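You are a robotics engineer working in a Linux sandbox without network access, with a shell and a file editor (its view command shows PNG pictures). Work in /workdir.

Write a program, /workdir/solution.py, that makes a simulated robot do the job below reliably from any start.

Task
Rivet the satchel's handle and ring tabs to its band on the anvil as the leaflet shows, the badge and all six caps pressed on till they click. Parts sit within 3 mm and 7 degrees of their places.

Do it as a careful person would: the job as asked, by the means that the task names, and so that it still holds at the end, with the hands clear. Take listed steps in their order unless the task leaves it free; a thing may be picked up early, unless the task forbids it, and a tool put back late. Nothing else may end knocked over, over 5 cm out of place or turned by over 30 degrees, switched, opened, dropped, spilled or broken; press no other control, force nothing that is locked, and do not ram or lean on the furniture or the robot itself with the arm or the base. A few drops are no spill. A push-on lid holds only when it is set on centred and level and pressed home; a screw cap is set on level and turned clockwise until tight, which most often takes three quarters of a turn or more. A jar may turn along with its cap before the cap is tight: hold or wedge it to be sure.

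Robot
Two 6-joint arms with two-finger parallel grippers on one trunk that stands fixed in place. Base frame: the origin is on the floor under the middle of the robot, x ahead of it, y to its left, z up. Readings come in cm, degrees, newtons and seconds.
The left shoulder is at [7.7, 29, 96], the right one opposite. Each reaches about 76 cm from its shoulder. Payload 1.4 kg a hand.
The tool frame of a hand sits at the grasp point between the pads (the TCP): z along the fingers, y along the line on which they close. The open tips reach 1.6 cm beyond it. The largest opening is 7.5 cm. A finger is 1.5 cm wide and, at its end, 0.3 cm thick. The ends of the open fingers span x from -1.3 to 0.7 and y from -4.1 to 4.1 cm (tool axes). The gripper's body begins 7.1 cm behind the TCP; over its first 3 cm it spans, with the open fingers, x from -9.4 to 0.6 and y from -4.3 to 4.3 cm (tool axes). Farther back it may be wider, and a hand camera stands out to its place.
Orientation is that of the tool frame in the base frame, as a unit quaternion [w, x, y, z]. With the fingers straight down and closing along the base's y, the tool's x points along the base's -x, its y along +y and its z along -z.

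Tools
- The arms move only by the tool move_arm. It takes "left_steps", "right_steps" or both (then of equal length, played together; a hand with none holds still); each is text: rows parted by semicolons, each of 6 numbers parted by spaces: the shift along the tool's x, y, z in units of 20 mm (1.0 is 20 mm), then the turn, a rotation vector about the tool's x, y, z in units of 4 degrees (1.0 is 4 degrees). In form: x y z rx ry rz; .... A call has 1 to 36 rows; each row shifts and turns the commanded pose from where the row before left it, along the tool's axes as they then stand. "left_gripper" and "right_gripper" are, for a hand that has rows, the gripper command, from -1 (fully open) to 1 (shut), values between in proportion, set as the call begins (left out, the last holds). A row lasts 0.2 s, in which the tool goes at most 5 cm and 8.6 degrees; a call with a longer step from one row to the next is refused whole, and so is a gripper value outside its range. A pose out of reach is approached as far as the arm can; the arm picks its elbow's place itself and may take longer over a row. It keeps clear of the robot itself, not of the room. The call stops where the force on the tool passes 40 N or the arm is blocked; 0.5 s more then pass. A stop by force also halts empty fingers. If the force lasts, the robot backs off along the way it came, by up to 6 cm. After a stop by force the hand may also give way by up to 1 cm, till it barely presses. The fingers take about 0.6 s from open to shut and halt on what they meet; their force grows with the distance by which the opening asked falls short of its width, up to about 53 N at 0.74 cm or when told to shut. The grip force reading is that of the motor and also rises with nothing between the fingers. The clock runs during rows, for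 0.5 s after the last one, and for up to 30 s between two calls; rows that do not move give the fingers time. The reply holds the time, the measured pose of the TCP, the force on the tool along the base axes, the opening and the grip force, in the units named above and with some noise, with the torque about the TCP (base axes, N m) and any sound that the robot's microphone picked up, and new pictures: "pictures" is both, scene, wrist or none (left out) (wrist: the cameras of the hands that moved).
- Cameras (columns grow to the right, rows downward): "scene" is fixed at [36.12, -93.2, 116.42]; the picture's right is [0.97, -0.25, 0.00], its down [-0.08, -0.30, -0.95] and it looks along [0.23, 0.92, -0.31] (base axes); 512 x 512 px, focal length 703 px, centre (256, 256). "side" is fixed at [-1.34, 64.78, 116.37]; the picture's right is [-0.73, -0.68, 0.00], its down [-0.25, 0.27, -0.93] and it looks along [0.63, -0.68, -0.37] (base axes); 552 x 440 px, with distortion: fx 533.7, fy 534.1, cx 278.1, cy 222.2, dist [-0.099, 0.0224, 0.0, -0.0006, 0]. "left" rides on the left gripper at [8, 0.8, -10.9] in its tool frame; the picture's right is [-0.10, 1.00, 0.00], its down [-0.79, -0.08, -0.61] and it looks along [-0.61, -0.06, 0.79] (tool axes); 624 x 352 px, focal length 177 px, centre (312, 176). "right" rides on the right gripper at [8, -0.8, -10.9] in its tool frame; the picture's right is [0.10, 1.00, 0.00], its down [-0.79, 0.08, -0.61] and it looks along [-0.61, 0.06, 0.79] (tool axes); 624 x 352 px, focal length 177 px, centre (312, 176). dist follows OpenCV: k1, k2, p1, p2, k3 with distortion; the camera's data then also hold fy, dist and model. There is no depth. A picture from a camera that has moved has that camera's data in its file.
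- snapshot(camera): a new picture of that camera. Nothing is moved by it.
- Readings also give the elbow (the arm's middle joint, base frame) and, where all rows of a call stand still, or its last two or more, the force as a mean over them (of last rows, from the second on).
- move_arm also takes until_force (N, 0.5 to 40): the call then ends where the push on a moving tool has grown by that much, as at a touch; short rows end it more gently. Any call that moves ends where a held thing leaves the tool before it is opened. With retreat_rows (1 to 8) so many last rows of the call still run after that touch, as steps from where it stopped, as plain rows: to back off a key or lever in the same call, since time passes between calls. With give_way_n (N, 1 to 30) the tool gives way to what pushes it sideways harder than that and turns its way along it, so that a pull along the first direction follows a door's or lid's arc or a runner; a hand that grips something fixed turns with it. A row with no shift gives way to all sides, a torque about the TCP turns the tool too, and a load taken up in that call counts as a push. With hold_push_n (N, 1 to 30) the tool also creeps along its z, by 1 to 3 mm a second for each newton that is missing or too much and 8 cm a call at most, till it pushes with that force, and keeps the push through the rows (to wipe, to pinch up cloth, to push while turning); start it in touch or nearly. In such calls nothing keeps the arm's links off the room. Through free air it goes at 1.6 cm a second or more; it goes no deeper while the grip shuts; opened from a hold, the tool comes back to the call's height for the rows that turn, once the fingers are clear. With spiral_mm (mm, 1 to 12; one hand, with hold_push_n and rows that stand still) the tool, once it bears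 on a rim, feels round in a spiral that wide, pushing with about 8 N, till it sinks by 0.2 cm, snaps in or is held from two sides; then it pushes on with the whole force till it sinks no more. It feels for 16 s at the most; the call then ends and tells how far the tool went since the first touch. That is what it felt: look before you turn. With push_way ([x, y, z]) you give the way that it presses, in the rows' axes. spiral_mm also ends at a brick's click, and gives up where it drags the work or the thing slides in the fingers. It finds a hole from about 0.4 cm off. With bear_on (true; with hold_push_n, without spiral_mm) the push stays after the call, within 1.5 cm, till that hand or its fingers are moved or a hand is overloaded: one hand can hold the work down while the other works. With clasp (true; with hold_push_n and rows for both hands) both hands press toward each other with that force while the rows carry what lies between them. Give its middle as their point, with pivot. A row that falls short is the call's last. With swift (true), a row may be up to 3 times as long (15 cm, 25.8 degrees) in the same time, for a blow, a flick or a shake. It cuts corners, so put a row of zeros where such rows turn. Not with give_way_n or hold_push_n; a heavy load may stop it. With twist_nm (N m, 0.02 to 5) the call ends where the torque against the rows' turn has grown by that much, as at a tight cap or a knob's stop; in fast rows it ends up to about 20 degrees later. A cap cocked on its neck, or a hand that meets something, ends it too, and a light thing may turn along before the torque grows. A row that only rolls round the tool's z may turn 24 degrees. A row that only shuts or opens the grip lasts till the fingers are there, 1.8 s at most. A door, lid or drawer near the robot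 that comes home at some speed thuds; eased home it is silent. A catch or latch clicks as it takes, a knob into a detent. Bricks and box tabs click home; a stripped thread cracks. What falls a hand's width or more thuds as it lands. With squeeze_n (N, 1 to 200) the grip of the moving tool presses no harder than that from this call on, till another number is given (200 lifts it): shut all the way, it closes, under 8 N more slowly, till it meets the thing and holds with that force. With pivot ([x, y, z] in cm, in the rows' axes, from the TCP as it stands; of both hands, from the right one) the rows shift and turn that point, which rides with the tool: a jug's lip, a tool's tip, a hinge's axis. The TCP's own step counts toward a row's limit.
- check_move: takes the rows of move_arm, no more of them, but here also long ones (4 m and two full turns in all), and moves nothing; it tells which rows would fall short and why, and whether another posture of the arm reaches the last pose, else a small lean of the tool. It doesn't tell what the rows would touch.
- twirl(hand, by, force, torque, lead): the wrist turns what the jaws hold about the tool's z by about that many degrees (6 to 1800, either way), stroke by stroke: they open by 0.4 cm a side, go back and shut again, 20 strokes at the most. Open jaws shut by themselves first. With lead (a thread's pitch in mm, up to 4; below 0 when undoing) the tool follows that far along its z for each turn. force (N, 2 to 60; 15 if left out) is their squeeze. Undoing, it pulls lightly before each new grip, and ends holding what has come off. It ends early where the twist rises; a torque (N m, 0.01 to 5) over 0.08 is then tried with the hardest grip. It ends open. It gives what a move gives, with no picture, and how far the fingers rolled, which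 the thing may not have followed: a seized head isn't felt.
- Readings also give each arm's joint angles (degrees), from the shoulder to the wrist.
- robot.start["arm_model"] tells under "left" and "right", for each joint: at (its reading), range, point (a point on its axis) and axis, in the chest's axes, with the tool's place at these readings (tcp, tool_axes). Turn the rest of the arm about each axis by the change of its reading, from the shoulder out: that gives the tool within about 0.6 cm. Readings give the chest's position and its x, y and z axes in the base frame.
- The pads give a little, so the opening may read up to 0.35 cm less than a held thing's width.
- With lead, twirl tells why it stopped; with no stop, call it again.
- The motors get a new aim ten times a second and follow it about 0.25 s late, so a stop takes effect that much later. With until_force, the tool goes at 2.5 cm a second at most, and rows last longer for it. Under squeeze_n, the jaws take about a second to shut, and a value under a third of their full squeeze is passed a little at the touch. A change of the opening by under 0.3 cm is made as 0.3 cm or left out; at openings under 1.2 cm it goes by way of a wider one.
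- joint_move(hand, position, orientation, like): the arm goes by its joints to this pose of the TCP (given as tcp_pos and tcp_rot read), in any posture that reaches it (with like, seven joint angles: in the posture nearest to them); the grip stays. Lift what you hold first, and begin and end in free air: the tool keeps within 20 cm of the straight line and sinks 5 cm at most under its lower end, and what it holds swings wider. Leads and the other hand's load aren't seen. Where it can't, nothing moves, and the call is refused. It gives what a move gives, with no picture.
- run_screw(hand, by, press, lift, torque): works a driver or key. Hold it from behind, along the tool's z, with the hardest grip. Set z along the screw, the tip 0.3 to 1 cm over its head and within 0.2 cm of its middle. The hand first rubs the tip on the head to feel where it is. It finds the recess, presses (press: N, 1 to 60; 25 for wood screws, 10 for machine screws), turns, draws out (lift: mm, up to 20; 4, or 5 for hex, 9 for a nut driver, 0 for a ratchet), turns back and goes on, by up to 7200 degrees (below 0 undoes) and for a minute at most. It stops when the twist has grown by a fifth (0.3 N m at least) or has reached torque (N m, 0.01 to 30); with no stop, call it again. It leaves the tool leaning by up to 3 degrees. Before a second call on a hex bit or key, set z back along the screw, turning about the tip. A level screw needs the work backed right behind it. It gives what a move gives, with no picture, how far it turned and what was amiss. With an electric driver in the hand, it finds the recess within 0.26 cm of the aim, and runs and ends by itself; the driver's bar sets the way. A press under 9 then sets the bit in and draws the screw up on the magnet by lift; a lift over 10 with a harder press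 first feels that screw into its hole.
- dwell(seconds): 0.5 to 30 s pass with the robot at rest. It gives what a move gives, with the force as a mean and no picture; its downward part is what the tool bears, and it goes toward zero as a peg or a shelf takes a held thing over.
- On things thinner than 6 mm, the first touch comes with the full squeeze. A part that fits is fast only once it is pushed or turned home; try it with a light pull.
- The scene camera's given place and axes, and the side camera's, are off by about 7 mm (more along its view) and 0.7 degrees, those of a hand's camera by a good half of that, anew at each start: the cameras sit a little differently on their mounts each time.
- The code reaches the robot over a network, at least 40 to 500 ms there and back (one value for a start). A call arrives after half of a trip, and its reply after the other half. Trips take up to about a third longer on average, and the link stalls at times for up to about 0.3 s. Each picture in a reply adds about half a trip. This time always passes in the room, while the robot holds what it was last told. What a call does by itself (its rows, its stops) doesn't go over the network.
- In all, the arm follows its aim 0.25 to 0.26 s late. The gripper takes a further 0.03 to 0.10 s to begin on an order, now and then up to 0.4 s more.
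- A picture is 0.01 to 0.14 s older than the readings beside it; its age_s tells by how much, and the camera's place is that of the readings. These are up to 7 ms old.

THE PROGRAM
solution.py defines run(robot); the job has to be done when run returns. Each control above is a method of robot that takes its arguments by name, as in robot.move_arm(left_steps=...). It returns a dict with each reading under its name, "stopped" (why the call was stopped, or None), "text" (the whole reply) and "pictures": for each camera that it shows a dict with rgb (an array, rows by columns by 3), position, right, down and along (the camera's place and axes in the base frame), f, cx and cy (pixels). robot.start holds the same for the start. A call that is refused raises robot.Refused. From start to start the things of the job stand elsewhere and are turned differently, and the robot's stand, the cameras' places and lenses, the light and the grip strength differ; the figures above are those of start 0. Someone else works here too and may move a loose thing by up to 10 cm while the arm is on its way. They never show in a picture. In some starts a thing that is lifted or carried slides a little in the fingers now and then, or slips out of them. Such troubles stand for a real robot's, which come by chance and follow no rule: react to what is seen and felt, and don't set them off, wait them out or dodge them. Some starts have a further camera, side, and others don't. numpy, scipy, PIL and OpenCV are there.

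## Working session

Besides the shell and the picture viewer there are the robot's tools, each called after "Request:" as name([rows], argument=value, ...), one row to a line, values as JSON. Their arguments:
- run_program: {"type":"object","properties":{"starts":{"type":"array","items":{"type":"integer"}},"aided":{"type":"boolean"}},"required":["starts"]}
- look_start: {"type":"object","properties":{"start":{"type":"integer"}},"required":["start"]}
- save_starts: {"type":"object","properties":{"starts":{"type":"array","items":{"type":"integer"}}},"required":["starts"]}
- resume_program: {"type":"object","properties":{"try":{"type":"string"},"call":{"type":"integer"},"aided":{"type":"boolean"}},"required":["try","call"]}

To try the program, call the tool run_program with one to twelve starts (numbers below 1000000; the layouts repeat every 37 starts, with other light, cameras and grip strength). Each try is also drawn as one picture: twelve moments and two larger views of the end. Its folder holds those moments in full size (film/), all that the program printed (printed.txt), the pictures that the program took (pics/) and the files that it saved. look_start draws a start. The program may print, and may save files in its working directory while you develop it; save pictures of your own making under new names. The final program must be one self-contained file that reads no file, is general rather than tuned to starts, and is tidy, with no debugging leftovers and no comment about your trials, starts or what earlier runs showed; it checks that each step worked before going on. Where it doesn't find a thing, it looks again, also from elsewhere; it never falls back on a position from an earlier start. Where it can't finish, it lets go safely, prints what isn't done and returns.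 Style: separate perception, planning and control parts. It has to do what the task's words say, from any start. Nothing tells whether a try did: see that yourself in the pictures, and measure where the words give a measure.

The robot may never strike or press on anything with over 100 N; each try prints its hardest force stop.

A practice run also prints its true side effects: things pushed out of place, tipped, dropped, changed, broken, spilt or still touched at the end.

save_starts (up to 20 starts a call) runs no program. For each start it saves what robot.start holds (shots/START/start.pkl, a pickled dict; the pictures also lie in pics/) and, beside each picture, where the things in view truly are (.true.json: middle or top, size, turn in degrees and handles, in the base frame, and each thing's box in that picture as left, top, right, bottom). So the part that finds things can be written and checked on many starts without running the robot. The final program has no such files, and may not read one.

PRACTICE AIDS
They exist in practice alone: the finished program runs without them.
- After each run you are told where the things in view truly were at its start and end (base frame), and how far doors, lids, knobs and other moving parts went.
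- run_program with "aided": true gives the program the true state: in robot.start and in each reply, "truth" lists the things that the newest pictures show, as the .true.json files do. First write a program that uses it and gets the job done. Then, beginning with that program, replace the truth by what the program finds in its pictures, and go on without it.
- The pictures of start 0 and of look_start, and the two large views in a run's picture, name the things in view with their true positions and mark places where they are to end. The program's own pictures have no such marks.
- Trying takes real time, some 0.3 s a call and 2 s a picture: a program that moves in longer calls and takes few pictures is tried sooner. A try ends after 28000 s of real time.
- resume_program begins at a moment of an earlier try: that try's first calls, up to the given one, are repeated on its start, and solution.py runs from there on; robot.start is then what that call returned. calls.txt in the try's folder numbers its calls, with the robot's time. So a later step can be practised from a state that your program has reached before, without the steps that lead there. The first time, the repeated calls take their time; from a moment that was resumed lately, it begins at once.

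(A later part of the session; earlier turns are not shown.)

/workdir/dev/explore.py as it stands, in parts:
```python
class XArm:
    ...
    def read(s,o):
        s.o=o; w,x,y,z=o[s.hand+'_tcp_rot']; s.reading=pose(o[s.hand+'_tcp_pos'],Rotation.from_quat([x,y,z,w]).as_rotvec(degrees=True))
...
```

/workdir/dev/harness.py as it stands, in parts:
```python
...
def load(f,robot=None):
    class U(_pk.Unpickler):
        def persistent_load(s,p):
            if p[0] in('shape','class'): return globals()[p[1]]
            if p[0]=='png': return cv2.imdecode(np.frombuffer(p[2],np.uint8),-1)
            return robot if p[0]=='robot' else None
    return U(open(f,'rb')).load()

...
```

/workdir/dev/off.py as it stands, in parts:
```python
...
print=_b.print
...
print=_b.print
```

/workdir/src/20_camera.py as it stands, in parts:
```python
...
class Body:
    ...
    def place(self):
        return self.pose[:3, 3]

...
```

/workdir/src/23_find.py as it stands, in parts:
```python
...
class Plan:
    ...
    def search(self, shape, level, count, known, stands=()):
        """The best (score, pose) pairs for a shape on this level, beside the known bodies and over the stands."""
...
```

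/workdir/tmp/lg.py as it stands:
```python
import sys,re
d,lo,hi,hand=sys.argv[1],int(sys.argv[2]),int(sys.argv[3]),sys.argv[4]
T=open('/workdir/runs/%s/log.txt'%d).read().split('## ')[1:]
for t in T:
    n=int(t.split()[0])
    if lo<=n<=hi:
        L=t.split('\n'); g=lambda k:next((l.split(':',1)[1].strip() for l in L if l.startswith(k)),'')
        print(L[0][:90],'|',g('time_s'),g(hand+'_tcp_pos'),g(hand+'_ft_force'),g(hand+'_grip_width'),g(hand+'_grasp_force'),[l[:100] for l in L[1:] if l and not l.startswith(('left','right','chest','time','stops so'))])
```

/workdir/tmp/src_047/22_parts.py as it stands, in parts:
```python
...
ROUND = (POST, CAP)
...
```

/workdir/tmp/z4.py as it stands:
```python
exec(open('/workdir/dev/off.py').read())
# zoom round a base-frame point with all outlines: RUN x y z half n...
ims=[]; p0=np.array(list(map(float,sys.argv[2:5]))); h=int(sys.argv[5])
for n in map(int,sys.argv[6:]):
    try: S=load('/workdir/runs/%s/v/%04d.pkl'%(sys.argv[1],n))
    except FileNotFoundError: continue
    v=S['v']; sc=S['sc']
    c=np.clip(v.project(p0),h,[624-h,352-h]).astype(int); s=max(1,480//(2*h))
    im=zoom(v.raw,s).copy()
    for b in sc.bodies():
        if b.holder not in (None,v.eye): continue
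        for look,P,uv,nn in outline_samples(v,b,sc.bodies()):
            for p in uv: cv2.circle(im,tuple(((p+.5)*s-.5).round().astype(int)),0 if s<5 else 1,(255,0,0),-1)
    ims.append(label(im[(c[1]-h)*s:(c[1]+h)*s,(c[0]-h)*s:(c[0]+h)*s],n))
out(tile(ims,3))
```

```bash
cd /workdir && sed -n '374,386p' runs/048_start51/dev.txt | cut -c1-200; python3 tmp/lg.py 048_start51 649 660 right; grep -n "STOCK" runs/048_start51/dev.txt | head -2 | cut -c1-500; awk '/^## 65[4-7] /,/right_elbow/' runs/048_start51/log.txt | grep "right_joint"
```

```text
PLAN cap at -12.1 cm from  cap [69.3  0.4 73.9]->[52.  -3.1 77.6] right cost 14.2 tilt 50->50 az 30->-15 at [0.2 0.1 0.7]
  gold 0.93 post [69.1  0.2 74.6] t106 0.95
 seen [ 0.22  0.09  0.11 -0.    0.    0.  ] [1.0] T [52.4, 1.5, 78.0] y-83 t0
  belies 23 1.00
 at grasp err [-0.07 -0.13 -0.14 -0.08  0.25 -0.01] [-5.64 -2.86  3.97]
 shut w 0.00 of 1.14 []
  in hand [-0.07 -0.22 -0.01 -0.15  0.19  0.  ] w 0.0 T-est [-17.28  -0.88   3.43] t1/0
TROUBLE a cap is not where it should be call 657
rivets ['cap [69.8  0.3 74. ] t0 0.92']
EXAMINED cap [69.8  0.3 74. ] t0 0.92 -> cap [70.   0.4 73.9] t0 0.95 3 T [52.4, -0.6, 78.0] y-15 t1 call 673
ANVIL [51.98  8.99 74.  ] 89.9 call 673 cpu 257 mem ['192056', '171296']
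STOCK cap(70.0,0.4,73.9)
TROUBLE no hand gets at a cap call 673
649 check_move {}  |      ['every row is in reach']
650 move_arm {'right_gripper': 0.3866666666666667, 'pictures': 'wrist'}  | 1961.5 [68.53, 0.97, 79.8] [-0.6, -0.3, 0.4] 2.4 0.1 []
651 move_arm {}  | 1963.5 [69.15, 0.55, 79.31] [-2.6, -0.8, 1.0] 2.4 0.0 []
652 move_arm {'pictures': 'wrist'}  | 1965.3 [68.67, 0.29, 76.78] [-8.3, -4.1, 2.3] 2.4 0.0 []
653 move_arm {}  | 1966.8 [68.78, 0.31, 76.79] [-2.9, -0.9, 1.5] 2.4 0.1 []
654 move_arm {}  | 1968.2 [69.17, 0.51, 77.26] [-4.2, -3.0, 0.8] 2.4 0.0 []
655 move_arm {}  | 1969.5 [69.09, 0.4, 76.76] [-6.6, -2.8, 3.5] 2.4 0.1 []
656 move_arm {'squeeze_n': 30, 'right_gripper': 1.0, 'pictures': 'wrist'}  | 1972.6 [69.16, 0.41, 76.75] [-7.8, -4.1, 2.5] 0.0 32.2 []
657 move_arm {'squeeze_n': 200, 'right_gripper': 0.3866666666666667}  | 1974.5 [69.2, 0.44, 76.79] [-3.4, -1.9, 1.2] 2.3 0.0 []
658 move_arm {}  | 1977.0 [69.48, 0.64, 80.79] [-2.4, -1.5, 0.0] 2.3 0.0 []
659 check_move {}  |      ['every row is in reach']
660 move_arm {}  | 1979.0 [67.53, -0.32, 86.15] [4.2, 2.2, -0.9] 2.3 0.2 []
18:STOCK band(48.2,32.0,76.0) strip(49.8,38.6,76.0) handle(58.8,8.9,74.0) badge(44.9,14.3,75.4) ring tab(37.9,-2.4,74.0) ring tab(42.3,6.3,74.0) post(35.9,15.0,74.0) post(47.9,4.5,73.9) post(35.4,-13.8,74.1) post(34.0,-6.6,74.0) post(46.9,-2.7,74.0) cap(58.7,-12.5,74.0) cap(41.8,-13.4,75.2) cap(49.6,11.7,74.7) cap(65.2,9.5,73.9) cap(69.3,0.4,73.9) post(37.0,-8.8,74.0)
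28:STOCK band(48.2,32.0,76.0) strip(49.8,38.6,76.0) handle(58.8,8.9,74.0) badge(44.9,14.3,75.4) ring tab(37.9,-2.4,74.0) ring tab(42.3,6.3,74.0) cap(58.7,-12.5,74.0) cap(41.8,-13.4,75.2) cap(49.6,11.7,74.7) cap(65.2,9.5,73.9) cap(69.3,0.4,73.9) post(37.0,-8.8,74.0) post(35.9,15.1,74.0) post(47.9,4.5,74.0) post(35.4,-13.8,74.0) post(33.9,-6.6,74.0) post(46.9,-2.8,74.0) cap(66.4,-22.1,73.9)
right_joint angles: [25.1, 87.9, 0.0, 20.0, 18.8, 86.2, -4.2]
right_joint angles: [25.1, 88.7, 0.0, 19.3, 19.2, 86.2, -4.2]
right_joint angles: [25.1, 87.0, 0.0, 23.0, 16.6, 86.2, -4.3]
right_joint angles: [25.1, 87.2, 0.0, 22.6, 16.8, 86.2, -4.4]
```

```bash
cd /workdir && sed -n '423,466p' runs/048_start59/dev.txt | cut -c1-200; ls runs/048_start59/v | awk '{k=substr($1,1,4)+0; if (k>724 && k<=808) printf "%d ", k}'
```

```text
PLAN cap at 9.6 cm from th cap [35.8 -1.2 74. ]->[47.3  8.3 77.6] left cost 0.6 tilt 20->20 az -135->-60 at [-0.2 -0.2  0.4]
  gold 0.92 cap [35.6 -0.8 74.5] t89 0.94
 seen [-0.05 -0.02 -0.05 -0.    0.    0.  ] [1.0] T [31.6, 5.3, 74.6] y30 t90
  belies 23 1.00
 at grasp err [ 0.03 -0.04  0.12  0.14  0.09  0.1 ] [-0.93  1.2   3.07]
 shut w 1.15 of 1.14 []
  in hand [-0.02  0.12  0.01 -0.08  0.45  0.  ] w 1.15 T-est [-4.15  6.63  0.28] t90/0
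  belies 14 1.00
  in hand [0.79, 1.0] [0. 0. 0. 0. 0. 0.] w 1.15 T-est [ 0.46  3.06 -2.47] t0/0
  in hand [1.0, 1.0] [0. 0. 0. 0. 0. 0.] w 1.15 T-est [ 0.13  2.59 -1.26] t0/0
   dab [ 0.14 -0.01 -0.21] seen [ 0.15 -0.02 -0.21 -0.27 -0.23 -0.34] h 77.75 [-0.1  0.1  3. ]
  DABS cap left 1
   press 20 [-0.01  0.   -0.  ] [-0.34 -0.02  3.35] []
   press 25 [-0.01  0.    0.  ] [-0.62  0.13  3.09] []
   press 29 [-0.05 -0.01  0.01] [-0.33 -0.04  2.82] []
   press 33 [-0.21  0.12 -0.45] [-0.41  0.51  1.04] []
  SNAPHELD cap False 33 tilt 21 r 46 w 1.09 [-0.21  0.12 -0.45  0.08  0.65  0.29]
 RESULT cap at 9.6 cm from th q 0.86 [ 0.19  0.01  0.02 -2.45 -2.94  0.  ] T [47.6, 11.1, 78.0] y-33 t0 call 758
PUSH cap [47.4  8.5 77.6]->[47.4  8.5 77.6] left cost 0.0 tilt 12->12 az -45->-45 at [-0.3 -0.5  1.1] r 47
   on top [ 0.15 -0.15  0.16] [-0.4   0.43  3.73] 0.4
   on top [ 0.1  -0.2   0.16] [ 0.49 -0.04  4.  ] 0.4
   on top [-0.18 -0.06  0.15] [ 1.04 -0.57  4.88] 0.38
   on top [ 0.05 -0.1   0.17] [-0.63  0.36  4.2 ] 0.38
   press 20 [-0.    0.02  0.04] [-0.72  0.32  3.1 ] []
   press 25 [0.04 0.01 0.01] [ 0.8  -0.26  2.83] []
   press 29 [ 0.09 -0.09  0.08] [-0.16  0.56  2.54] []
   press 33 [ 0.15 -0.08  0.03] [ 0.75 -0.25  3.9 ] []
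   press 36 [-0.04 -0.06  0.08] [-1.24  0.53  1.39] []
   press 39 [ 0.09 -0.1   0.04] [-1.13  0.86  2.35] []
  SNAP cap False 39
 RESULT cap at 9.6 cm from th q 0.89 [ 0.12 -0.03  0.02 -2.94 -2.87  0.  ] T [47.6, 11.1, 78.0] y-33 t0 call 783
PUSH cap [47.3  8.4 77.6]->[47.3  8.4 77.6] left cost 0.0 tilt 12->12 az -60->-60 at [-0.4 -0.4  1.1] r 47
   on top [ 0.15 -0.26  0.1 ] [-0.71  0.74  4.06] 0.42
   on top [ 0.13 -0.26  0.03] [-0.39  0.17  3.66] 0.4
   on top [-0.08 -0.15  0.16] [-0.94  0.11  4.76] 0.4
   on top [ 0.03 -0.18  0.12] [ 1.15 -1.07  4.41] 0.4
   on top [ 0.02 -0.12  0.17] [ 0.81 -0.67  4.73] 0.4
   press 20 [0.06 0.01 0.  ] [-0.33 -0.56  3.36] []
   press 25 [ 0.02 -0.01  0.01] [-0.12  0.06  0.45] []
   press 29 [-0.01 -0.22 -0.93] [ 0.58 -0.52  0.02] []
  SNAP cap False 29
 RESULT cap at 9.6 cm from th q 0.21 [ 0.25 -0.23  0.49 -4.61 -7.89  0.03] T [47.4, 11.2, 78.0] y-37 t0 call 806
TROUBLE a cap is not where it should be call 806
rivets ['cap [45.9 10.3 77.7] t89 0.90']
725 727 737 739 742 753 755 758 761 763 778 780 783 786 788 801 803 806 
```

```bash
cd /workdir && python3 tmp/z4.py 048_start59 47.3 8.3 78.0 50 739 742 753 755 758 778; python3 - <<'E'
exec(open('/workdir/dev/off.py').read())
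for n in (739,753,758,803):
    S=load('/workdir/runs/048_start59/v/%04d.pkl'%n)
    print(n,[(t['name'][-4:],t['centre'],t['tilt']) for t in S['truth'] if t['name'][:5]=='rivet' and t['centre'][0]>44 and t['centre'][1]>0])
    print([b.place for b in S['sc'].placed if b.shape in ROUND and b.place[1]>0])
E
```

```text
739 [('post', [47.4, 11.1, 77.2], 0), ('post', [47.4, 8.7, 77.2], 0), ('post', [47.4, 6.6, 77.2], 0), (' cap', [47.4, 11.1, 78.0], 0)]
[array([47.27, 11.04, 76.4 ]), array([47.21,  8.47, 76.4 ]), array([47.25,  6.33, 76.4 ]), array([47.23, 10.96, 77.4 ])]
753 [('post', [47.6, 11.1, 77.2], 0), ('post', [47.6, 8.7, 77.2], 0), ('post', [47.6, 6.6, 77.2], 0), (' cap', [47.6, 11.1, 78.0], 0)]
[array([47.27, 11.04, 76.4 ]), array([47.21,  8.46, 76.4 ]), array([47.4 ,  6.35, 76.4 ]), array([47.36, 10.99, 77.4 ]), array([47.13,  8.57, 77.28])]
758 [('post', [47.6, 11.1, 77.2], 0), ('post', [47.6, 8.7, 77.2], 0), ('post', [47.6, 6.6, 77.2], 0), (' cap', [47.6, 11.1, 78.0], 0)]
[array([47.27, 11.04, 76.4 ]), array([47.21,  8.46, 76.4 ]), array([47.36,  6.39, 76.4 ]), array([47.41, 11.  , 77.4 ]), array([47.13,  8.57, 77.28])]
803 [('post', [47.4, 11.2, 77.2], 0), ('post', [47.4, 8.6, 77.2], 0), ('post', [47.4, 6.5, 77.2], 0), (' cap', [47.4, 11.2, 78.0], 0)]
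[array([47.27, 11.04, 76.4 ]), array([47.21,  8.46, 76.4 ]), array([47.25,  6.38, 76.4 ]), array([47.29, 11.02, 77.4 ]), array([47.34,  8.4 , 77.55])]
```

View /workdir/tmp/a.png

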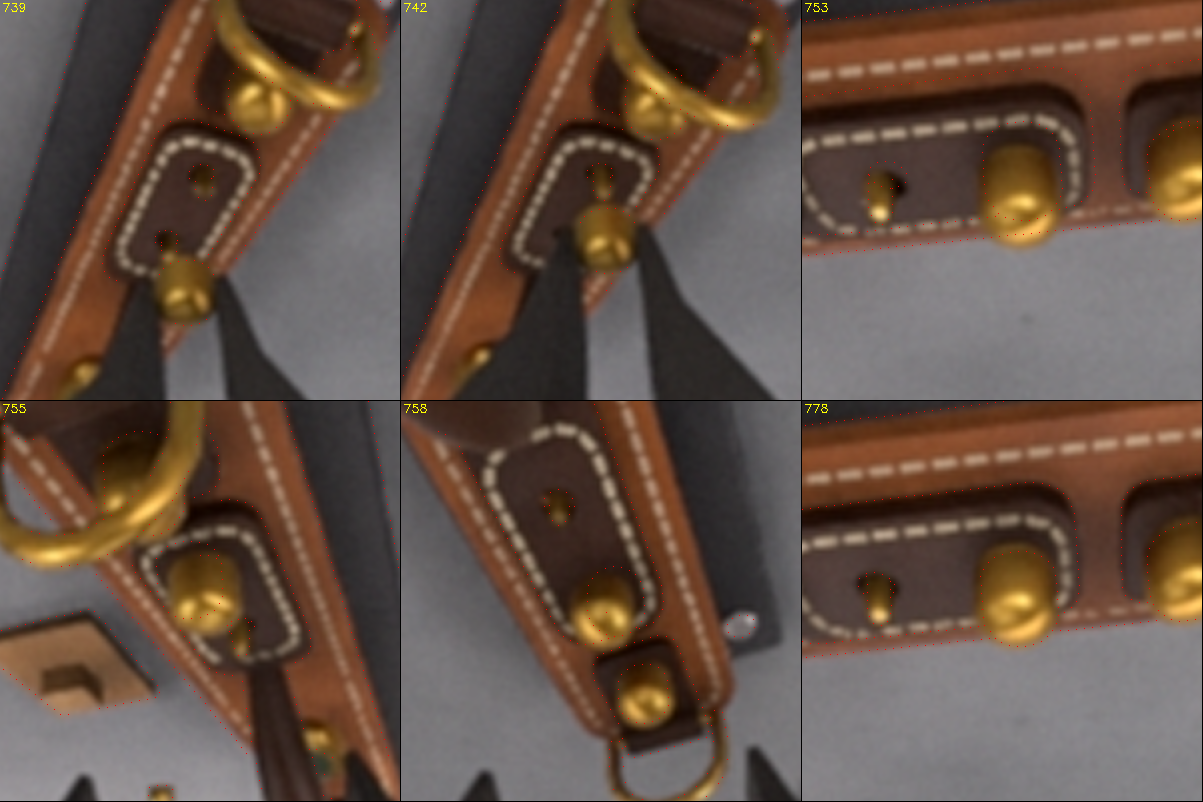

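```bash
cd /workdir && grep -h "  SNAP cap" runs/0[34]*/dev.txt | sort | uniq -c; python3 - <<'E'
import re,glob,numpy as np
np.set_printoptions(precision=2,suppress=True,linewidth=200)
for d in sorted(glob.glob('/workdir/runs/04[2-8]*/dev.txt')):
    L=open(d).read().split('\n'); o=[]
    for i,l in enumerate(L):
        if 'SNAPHELD cap' in l:
            j=max(k for k in range(i) if L[k].startswith('   dab'))
            m=np.array(re.search(r'dab \[(.*?)\]',L[j])[1].split(),float)
            s=l.split(); mv=np.array(re.search(r'\[(.*?)\]',l)[1].split(),float)
            o.append('%s%s t%s z%.2f l%.2f dz%.2f'%('' if s[2]=='True' else 'NO',s[3],s[5],m[2],np.hypot(*m[:2]),mv[2]))
    if o: print(d.split('/')[3],' | '.join(o))
E
```

```text
      1   SNAP cap False 20
      1   SNAP cap False 29
      1   SNAP cap False 39
      1   SNAP cap False 48
      1   SNAP cap False 54
      1   SNAP cap True 20
      2   SNAP cap True 22
      1   SNAP cap True 30
      1   SNAP cap True 34
042_start16 20 t1 z-0.31 l0.04 dz-0.11 | 20 t5 z-0.37 l0.06 dz-0.12 | 20 t19 z-0.34 l0.16 dz-0.13 | NO39 t41 z-0.33 l0.07 dz0.01
042_start9 25 t0 z-0.36 l0.21 dz-0.08 | 20 t5 z-0.33 l0.09 dz-0.11 | 33 t47 z-0.39 l0.20 dz-0.12 | 20 t26 z-0.38 l0.13 dz-0.11 | 20 t35 z-0.34 l0.14 dz-0.08 | 20 t0 z-0.29 l0.07 dz-0.09
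045_start13 NO39 t0 z-0.20 l0.12 dz-0.45 | 20 t5 z-0.46 l0.19 dz-0.12 | 29 t31 z-0.31 l0.04 dz-0.15 | NO39 t36 z-0.46 l0.39 dz-0.06 | 20 t10 z-0.39 l0.03 dz-0.14 | 20 t5 z-0.50 l0.00 dz-0.13 | 25 t5 z-0.35 l0.03 dz-0.12
045_start6 33 t0 z-0.53 l0.05 dz-0.16 | 33 t10 z-0.65 l0.09 dz-0.14 | 20 t36 z-0.50 l0.09 dz-0.08 | 20 t32 z-0.44 l0.09 dz-0.12 | 25 t5 z-0.31 l0.06 dz-0.11
045_start9 25 t0 z-0.38 l0.07 dz-0.09 | 20 t5 z-0.51 l0.13 dz-0.10 | 20 t35 z-0.43 l0.02 dz-0.12 | 25 t36 z-0.36 l0.13 dz-0.14 | 36 t48 z-0.40 l0.16 dz-0.15 | 20 t15 z-0.42 l0.03 dz-0.04
046_start37 25 t45 z-0.28 l0.12 dz-0.14 | 25 t32 z-0.48 l0.06 dz-0.12 | 25 t41 z-0.44 l0.04 dz-0.14 | 33 t36 z-0.44 l0.15 dz-0.13 | 25 t45 z-0.37 l0.01 dz-0.10 | 29 t15 z-0.53 l0.08 dz-0.15
046_start45 25 t0 z-0.50 l0.04 dz-0.14 | 20 t0 z-0.57 l0.06 dz-0.12 | 20 t0 z-0.57 l0.11 dz-0.12 | 20 t26 z-0.51 l0.05 dz-0.04
047_start81 33 t0 z-0.47 l0.09 dz-0.16 | 20 t5 z-0.52 l0.04 dz-0.13 | 25 t0 z-0.52 l0.06 dz-0.17 | 29 t30 z-0.32 l0.13 dz-0.17 | 25 t48 z-0.48 l0.09 dz-0.14 | 20 t25 z-0.42 l0.03 dz-0.12
048_start51 20 t10 z-0.45 l0.04 dz-0.13 | 20 t30 z-0.54 l0.04 dz-0.08 | 33 t46 z-0.42 l0.14 dz-0.17 | 29 t31 z-0.45 l0.11 dz-0.17 | 25 t42 z-0.44 l0.21 dz-0.13
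048_start54 25 t10 z-0.51 l0.06 dz-0.14 | 20 t16 z-0.56 l0.06 dz-0.14 | 20 t22 z-0.47 l0.12 dz-0.11 | 33 t25 z-0.39 l0.06 dz-0.12 | 20 t31 z-0.45 l0.09 dz-0.10 | 20 t37 z-0.42 l0.16 dz-0.10
048_start55 20 t10 z-0.42 l0.07 dz-0.12 | 20 t15 z-0.48 l0.05 dz-0.09 | 29 t20 z-0.41 l0.19 dz-0.14 | 29 t15 z-0.50 l0.05 dz-0.12 | 25 t21 z-0.40 l0.05 dz-0.14 | 29 t6 z-0.37 l0.06 dz-0.11
048_start56 29 t10 z-0.48 l0.02 dz-0.11 | 29 t25 z-0.39 l0.07 dz-0.14 | 20 t25 z-0.40 l0.05 dz-0.11 | 20 t15 z-0.54 l0.02 dz-0.12 | 29 t30 z-0.36 l0.16 dz-0.14 | 29 t35 z-0.31 l0.10 dz-0.27
048_start57 20 t10 z-0.51 l0.06 dz-0.10 | 20 t20 z-0.52 l0.06 dz-0.11 | 20 t15 z-0.45 l0.17 dz-0.19 | 29 t20 z-0.48 l0.10 dz-0.16 | 29 t31 z-0.35 l0.11 dz-0.17 | 20 t36 z-0.43 l0.17 dz-0.12
048_start59 20 t15 z-0.53 l0.03 dz-0.11 | NO33 t21 z-0.21 l0.14 dz-0.45 | 20 t28 z-0.44 l0.17 dz-0.11 | 33 t32 z-0.51 l0.03 dz-0.16 | 20 t10 z-0.52 l0.05 dz-0.13 | NO39 t41 z-0.20 l0.09 dz-0.22
```

```bash
cd /workdir && python3 - <<'E'
import re,glob,numpy as np
for d in sorted(glob.glob('/workdir/runs/04[5-8]*/dev.txt')):
    L=open(d).read().split('\n'); cur=None
    for i,l in enumerate(L):
        if l.startswith(('PLAN','RELAY')): cur=[] if l.startswith('PLAN cap') else None; head=l
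        if cur is not None and l.startswith('   dab'):
            m=np.array(re.search(r'dab \[(.*?)\]',l)[1].split(),float); cur.append(m)
        if cur is not None and ('SNAPHELD' in l or l.startswith('TROUBLE')) and (len(cur)>1):
            print(d.split('/')[3][-11:],re.search(r'tilt \S+',head)[0],' '.join('%.0f(%.0f,%.0f)'%(-100*m[2],100*m[0],100*m[1]) for m in cur),'=>',' '.join(l.split()[2:4])); cur=None
E
```

```text
045_start13 tilt 5->5 17(18,9) 46(7,18) => True 20
045_start13 tilt 30->30 1(22,29) 2(12,1) 31(-3,2) => True 29
045_start13 tilt 5->5 1(-0,13) 35(-3,-1) => True 25
045_start6 tilt 30->30 8(21,24) 44(-7,-5) => True 20
045_start9 tilt 35->35 6(19,26) 36(-12,-4) => True 25
045_start9 tilt 45->45 7(39,17) 40(-10,-12) => True 36
046_start37 tilt 45->45 2(38,30) 28(-2,-12) => True 25
047_start81 tilt 30->30 3(6,24) 6(5,18) 5(2,8) 7(10,5) 32(-11,-7) => True 29
048_start51 tilt 30->30 14(16,31) 45(-11,0) => True 29
048_start54 tilt 35->35 6(27,-7) 42(7,14) => True 20
048_start55 tilt 20->20 6(7,-6) 5(6,-6) 5(0,-4) 9(2,-17) 5(-1,-1) 7(-2,-8) 5(-9,-8) 6(-1,8) 12(8,-13) 13(1,1) 11(6,2) 13(-1,-9) 13(-0,9) 9(1,-7) 11(-1,-3) 8(9,23) 6(2,-19) 5(-1,-5) 41(-19,-4) => True 29
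048_start56 tilt 25->25 4(10,34) 3(2,16) 39(-7,-1) => True 29
048_start56 tilt 15->15 18(2,9) 54(-2,-0) => True 20
048_start56 tilt 30->30 7(33,-7) 36(10,12) => True 29
048_start56 tilt 35->35 -3(14,-22) 2(1,-9) 11(6,-15) 12(-0,-13) 15(8,-6) 17(-5,-10) 15(-2,-17) 17(2,-1) 18(-6,-31) 31(-6,8) => True 29
048_start57 tilt 30->30 4(23,-37) 9(0,-22) 6(2,-11) 6(-9,-5) 35(1,11) => True 29
048_start57 tilt 35->35 6(21,-16) 4(6,-4) 7(11,-2) 4(-0,-10) 8(10,-3) 6(-3,-5) 9(1,-14) 43(1,17) => True 20
048_start59 tilt 15->15 18(3,2) 19(4,1) 19(0,9) 18(1,-1) 17(3,7) 16(6,7) 18(-1,1) 18(9,12) 18(5,-11) 53(-3,-0) => True 20
048_start59 tilt 10->10 -8(16,5) -7(6,9) -7(4,13) -3(-3,9) -4(10,17) -7(7,10) -7(3,2) -6(7,19) -1(3,-10) 5(-12,6) 0(3,1) 1(-9,-12) 2(4,1) -1(3,-15) 2(-5,-9) -1(2,1) 0(-12,-21) 5(2,-4) 2(-4,-3) 0(1,-7) 1(9,20) 2(1,-0) 7(7,5) 6(4,15) -0(11,-18) 2(11,16) 1(6,-2) 3(-3,-1) 1(6,8) -1(-10,-23) 2(-8,-4) -1(-3,-6) => cap does
048_start59 tilt 10->10 14(2,9) 16(4,14) 52(-5,2) => True 20
048_start59 tilt 40->40 3(39,14) 3(10,11) 17(-19,10) 8(-9,5) 15(-7,4) 10(-7,7) 12(3,-7) 21(-13,4) 6(23,0) 14(-1,-4) 7(-1,25) 8(6,-3) 21(-10,4) 7(-1,9) 12(4,-12) 16(-12,11) 7(25,-7) 17(8,-14) 6(-0,20) 7(16,-3) 22(-15,11) 9(4,16) 18(5,-6) 20(-7,5) 1(21,2) 20(-6,7) => False 39
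```

```bash
cd /workdir && wc -l src/*.py && cat src/60_job.py
```

```text
   177 src/10_geometry.py
   349 src/20_camera.py
   196 src/21_shapes.py
    74 src/22_parts.py
   372 src/23_find.py
    18 src/24_scene.py
    82 src/25_scene.py
   142 src/26_survey.py
   363 src/30_plan.py
   195 src/40_arm.py
   338 src/50_hands.py
   350 src/60_job.py
  2656 total


# =============================================================================================
# The job
# =============================================================================================

POST_TIP = POST_LENGTH - DIMPLE_DEPTH  # above the anvil's top

# How far a part sinks unforced when it has found its place, and how much of that proves it.
SINKINGS = {POST: (DIMPLE_DEPTH, 0.11), BADGE: (0.16, 0.07), CAP: (0.4, 0.2)}


class Unreachable(Trouble):
    """No hand gets at a part."""


class Hopeless(Exception):
    """The job cannot be finished."""


class Job:
    """Fills the slots in the leaflet's order, and checks each step before the next."""

    PATIENCE, TIME_LIMIT = 14, 8000  # tries and recoveries for one step; seconds for them all

    def __init__(self, robot):
        self.hands = Hands(robot)
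        self.snaps = 0  # how many had been heard when the last step was done
        self.steps = leaflet_steps()
        self.slots = [slot for step in self.steps for slot in step]
        self.scene = self.planner = None

    # ---- Knowing where the parts are

    def survey(self):
        views = self.hands.tour()
        self.scene = self.hands.scene = read_scene(views)
        self.planner = self.hands.planner = Planner(self.scene, [arm.eye for arm in self.hands.arms.values()])
        for place in self.planner.sweep_places():
            views += self.hands.look_round(self.planner.lookout(place), 2)
        self.scene.hints = []
        self.take_stock(views)
        recalibrate(self.scene, views)
        dump(dict(sc=self.scene, V=views), 'survey.pkl'); stock(self)  #D
        self.search(self.scene.anvil.place)

    def take_stock(self, views):
        """Looks in the views for all the missing parts, and closely at the doubtful ones."""
        plan = Plan(views, self.scene.bench, [self.scene.anvil, *self.scene.placed])
        find_missing_parts(self.scene, plan)
        for _ in range(3):
            find_missing_rivets(self.scene, plan)
            if not self.scene.doubtful():
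                break
            for body in self.scene.doubtful():
                self.examine(body)

    def search(self, place):
        """Looks for the missing parts, first round a place and then farther off, until all are found."""
        scene = self.scene
        places = [place, *sorted(self.planner.sweep_places(), key=lambda other: norm(other - place))]
        views, visited = [], []
        while places and len(visited) < 12 and not scene.complete():
            hints = [hint for hint in scene.hints if all(norm((hint - spot)[:2]) > 4 for spot in visited)]
            visited.append(hints[0] if hints else places.pop(0))
            views += self.hands.look_round(self.planner.lookout(visited[-1]), 3)
            if views:
                self.take_stock(views)
        if not scene.complete():
            self.take_stock(views + self.hands.tour())
        for body in sorted(scene.ghosts, key=scene.ghosts.get, reverse=True):
            if scene.ghosts[body] > 0.4 and scene.missing(body.shape):
                scene.loose.append(body)
        scene.hints, scene.ghosts = [], {}
        stock(self)  #D

    def examine(self, body):
        """Looks closely at a loose post or cap, to be sure what it is and how it lies; tells whether it is there."""
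        blockers = self.scene.standing(body)
        views = self.hands.look_round(body.middle, 3, [body])
        score, found = reidentify(body, views, blockers) if views else (min(body.certainty, 1), body)
        if score > 0.4 and found.shape is CAP and 35 < tilt_of(found.pose) < 140 and all(
                bore_shows(view, found) < 0.4 for view in views):
            views += self.hands.look_round(found.middle, 1, [body], found.pose[:3, 2])
            score, found = reidentify(found, views, blockers)
        print('EXAMINED', describe((min(body.certainty, 9), body)), '->', describe((score, found)), len(views), TR(self.hands.arm, found), 'call', self.hands.arm.robot.n)  #D
        self.scene.forget(body)
        score *= not doubles(found, blockers)
        if score > 0.7:
            self.scene.loose.append(found)
        else:
            self.scene.ghosts.update({body: 0, found: score})
        return score > 0.7

    # ---- Moving the parts

    def relay(self, body, transfers):
        """Moves a part to another place on the table."""
        transfer = self.hands.first_possible(transfers)
        if transfer is None:
            raise Unreachable("no hand gets at a %s" % body.shape.name)
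        print('RELAY', plan_text(body, transfer), 'tilt %.0f -> %.0f' % (tilt_of(body.pose), tilt_of(transfer.goal)))  #D
        self.hands.pick(body, transfer)
        self.release_slot(body)
        self.deposit()

    def deposit(self):
        """Sets the held part down at its goal on the table, and sees how it has come to rest."""
        body = self.hands.held
        self.hands.carry()
        self.hands.set_down()
        if body.shape in ROUND and not self.examine(body):
            self.search(body.place)

    def put_away(self):
        """Lays the held part aside."""
        hands, transfer = self.hands, self.hands.transfer
        hands.check_grip()
        self.release_slot(hands.held)
        options = self.planner.returns(hands.held, transfer.start, [transfer.grasp])
        transfer.goal = transfer.start
        hands.transfer = hands.first_possible(option for option in options if option.eye is transfer.eye) or transfer
        self.deposit()

    def release_slot(self, body):
        """Counts a part as loose."""
        self.scene.forget(body)
        self.scene.loose.append(body)
        body.sunk = -np.inf
        for slot in self.slots:
            if slot.part is body:
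                slot.part, slot.done = None, False

    def shift(self, body, attempt=0):
        """Stands a fallen part up, or moves an upright one to where it gets to its slots more easily."""
        goals = [goal for slot in self.slots if slot.shape is body.shape and not slot.done for goal in slot.goals(self.scene)]
        fallen = tilt_of(body.pose) > 35
        self.relay(body, self.planner.rightings(body, 5 + 8 * attempt) if fallen else self.planner.stopovers(body, goals))

    def free(self, body, attempt):
        """Shifts a part or, if no hand gets at it, the nearest other one that may be in the way."""
        gaps = {other: norm(apply(other.pose, other.shape.edges) - body.place).min()
                for other in self.scene.loose if other.shape in (*ROUND, *TALL) and other is not body}
        for each in [body, *sorted((other for other in gaps if gaps[other] < 7), key=gaps.get)]:
            with contextlib.suppress(Unreachable):
                return self.shift(each, attempt)
        raise Trouble("no hand gets at a %s" % body.shape.name)

    def make_way(self):
        """Moves the tabs and caps that would be hard to get at later, as far as that can be done now."""
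        finished = [Body(slot.shape, slot.goals(self.scene)[0]) for slot in self.slots if slot.shape in (BAND, *TALL)]
        passed = []
        for _ in range(24):
            body = next((body for body in self.scene.loose if body.shape in (TAB, CAP) and body not in passed), None)
            if body is None:
                return
            passed.append(body)
            if self.planner.needs_moving(body, finished):
                with contextlib.suppress(Unreachable):
                    self.shift(body)

    def take_for(self, slot):
        """Takes up the part that suits the slot best, after moving it about if need be."""
        goals = slot.goals(self.scene)
        for attempt in range(7):
            parts = [slot.part] if slot.part else [body for body in self.scene.loose if body.shape is slot.shape]
            upright = [body for body in parts if tilt_of(body.pose) <= 35]
            if not parts:
                self.search(self.scene.anvil.place)
                if all(body.shape is not slot.shape for body in self.scene.loose):
                    break
            elif not upright:
                self.free(parts[0], attempt)
            else:
                costs = self.planner.prospects([body.pose for body in upright], goals, grasps_of(slot.shape))
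                upright = [upright[k] for k in np.argsort(costs)[:3]]
                options = heapq.merge(*(self.planner.deliveries(body, goals) for body in upright), key=lambda t: t.cost)
                transfer = self.hands.first_possible(options)
                cost = transfer.cost - transfer.crowding if transfer else np.inf
                if cost > (30 if slot.shape is BADGE else 9):
                    stopover = next(self.planner.stopovers(upright[0], goals), None)
                    if transfer is None or attempt < 2 and stopover and stopover.cost + 4 < cost:
                        self.free(upright[0], attempt)
                        continue
                body = next(body for body in upright if body.pose is transfer.start)
                print('PLAN', str(slot)[4:25], plan_text(body, transfer))  #D
                self.hands.pick(body, transfer)
                return self.release_slot(body)
        raise Trouble("no %s can be taken up" % slot.shape.name)

    def fit(self, slot):
        """Puts the held part in its slot and lets it go."""
        hands, body, anvil = self.hands, self.hands.held, self.scene.anvil.pose

        def above(height):
            return lambda: shifted(slot.home(self.scene, hands.transfer.goal), height * Z)

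        hands.carry(-2.5 * anvil[:3, 1] * (slot.shape in (STRIP, BAND)))
        if slot.shape in SINKINGS:
            depth, enough = SINKINGS[slot.shape]
            hands.insert(above(depth), depth, enough)
            if slot.shape is CAP:
                hands.press_held()
        else:
            hands.thread(above(POST_TIP - slot.height), slot.ends)
            hands.arm.reach(hands.carrying(above({STRIP: 0.6, BAND: 0.4}.get(slot.shape, 0.1))()))
        hands.let_go()
        self.scene.loose.remove(body)
        self.scene.placed.append(body)
        slot.part, body.sunk = body, POST_HEAD if body.shape is POST else -np.inf

    # ---- Checking

    def look_at(self, slots):
        """Near views of the parts of neighbouring slots, or of both ends of a long one."""
        middle = np.mean([slot.along for slot in slots])
        places = [(middle, 3)] if slots[0].shape.radius < 5 else [(-9.6, 2), (9.6, 2)]
        views = [view for along, count in places for view in self.hands.look_round(
            self.scene.on_anvil(along, slots[0].height + 0.5)[:3, 3], count, [slot.part for slot in slots])]
        if not views:
            raise Trouble("%s cannot be looked at" % slots[0])
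        return views

    def inspect(self, slots, views):
        """Returns those of the slots whose parts do not sit well."""
        homes = [slot.home(self.scene, slot.part.pose) for slot in slots]
        for slot, home in zip(slots, homes):
            slot.part.pose = home
        askew, lost = [], []
        for slot, home in zip(slots, homes):
            there = measure(slot.part, home, views, self.scene.bodies())
            print(' RESULT', str(slot)[4:25], 'q %.2f' % slot.part.match, twist_between(home, slot.part.pose), TR(self.hands.arm, slot.part), 'call', self.hands.arm.robot.n)  #D
            if not there:
                lost.append(slot.part)
            elif sits_well(slot.part, home, slot.ends):
                measure_level(slot.part, home, views, self.scene.bodies())
            else:
                askew.append(slot)
        if lost:
            raise Astray(lost, homes[0][:3, 3])
        return askew

    def posts_stand(self, slot, views):
        """Whether all the posts show through the holes of this slot's part."""
        posts = [anchor.part for anchor in slot.anchors]
        for post in posts:
            measure_level(post, post.pose, views, self.scene.bodies())
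        print(' POSTS', [gleams(post, views) for post in posts])  #D
        return all(gleams(post, views) for post in posts)

    def band_stays(self):
        """Whether the band, with all that is on it, is still on the anvil."""
        slot = next(slot for slot in self.slots if slot.shape is BAND)
        view = Watch(self.scene).add(self.hands.arm.view())
        return not belies(view, slot.part, self.scene.bodies(), 40) or measure(
            Body(BAND, slot.part.pose), slot.part.pose, self.look_at([slot]), self.scene.bodies(slot.part))

    # ---- The steps

    def fill_slots(self, slots):
        for slot in slots:
            self.take_for(slot)
            self.fit(slot)

    def check(self, slots):
        """Tells whether the parts of a step are right; mends those that are not."""
        first = slots[0]
        if first.proud and self.hands.snaps > self.snaps:
            return True
        views = self.look_at(slots)
        askew = self.inspect(slots, views)
        if first.shape is STRIP and (askew or not self.posts_stand(first, views)):
            self.relay(first.part, self.planner.returns(first.part, first.part.pose, grasps_of(STRIP)))
            raise Trouble("the strip does not go over the posts")
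        self.fill_slots(askew)
        return not askew and (not first.proud or self.hands.press_home(first.part))

    def try_step(self, slots):
        if slots is self.steps[0] or slots[0].shape in (STRIP, HANDLE):
            self.make_way()
        self.fill_slots([slot for slot in slots if slot.part is None])
        if self.check(slots):
            if slots[0].proud and not self.band_stays():
                for slot in self.slots:
                    slot.done = False
                raise Hopeless("the band has come off the anvil")
            self.snaps = self.hands.snaps
            for slot in slots:
                slot.done = True
                if slot.proud:
                    slot.part.pose = shifted(slot.home(self.scene, slot.part.pose), -slot.proud * Z)
            print('STEP DONE', slots[0], 'call', self.hands.arm.robot.n, 'real %.0f' % (_time.time() - T0))  #D

    def recover(self, trouble):
        """Frees the hand, finds what has gone astray, and has bare posts checked again."""
        print('TROUBLE', trouble, 'call', self.hands.arm.robot.n)  #D
        self.planner.mishaps.append(self.hands.arm.fingers)
        self.hands.arm.lift(3)
        if isinstance(trouble, Astray):
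            for body in trouble.bodies:
                self.release_slot(body)
                self.scene.forget(body)
        if self.hands.held:
            self.put_away()
        if not any(slot.shape is STRIP and slot.part for slot in self.slots):
            for slot in self.slots:
                slot.done = False
        if isinstance(trouble, Astray):
            self.search(trouble.place)

    def work(self):
        self.survey()
        trouble, setbacks = None, collections.Counter()
        while not all(slot.done for slot in self.slots):
            step = next(step for step in self.steps if not all(slot.done for slot in step))
            try:
                if trouble:
                    self.recover(trouble)
                else:
                    self.try_step(step)
                trouble = None
            except Trouble as new:
                trouble = new
            setbacks[step[0]] += not step[0].done
            if not step[0].done and (setbacks[step[0]] > self.PATIENCE or self.hands.arm.reply["time_s"] > self.TIME_LIMIT):
                raise Hopeless(trouble or "%s does not stay in its place" % step[0])

    def leave(self):
        """Lets go of what is held and takes the hands away."""
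        for _ in range(3):
            with contextlib.suppress(Trouble):
                self.hands.arm.lift(3)
                if self.hands.held:
                    self.put_away()
                return self.hands.park()


def run(robot):
    robot = Recorder(robot)  #D
    job = Job(robot)
    try:
        job.work()
    except (Trouble, Hopeless) as trouble:
        print("Stopped: %s." % trouble)
    except Exception: print(_tb.format_exc())  #D
    dump(dict(job=job), 'end.pkl')  #D
    job.leave()
    for slot in job.slots:
        if not slot.done:
            print("Not done: %s." % slot)
```

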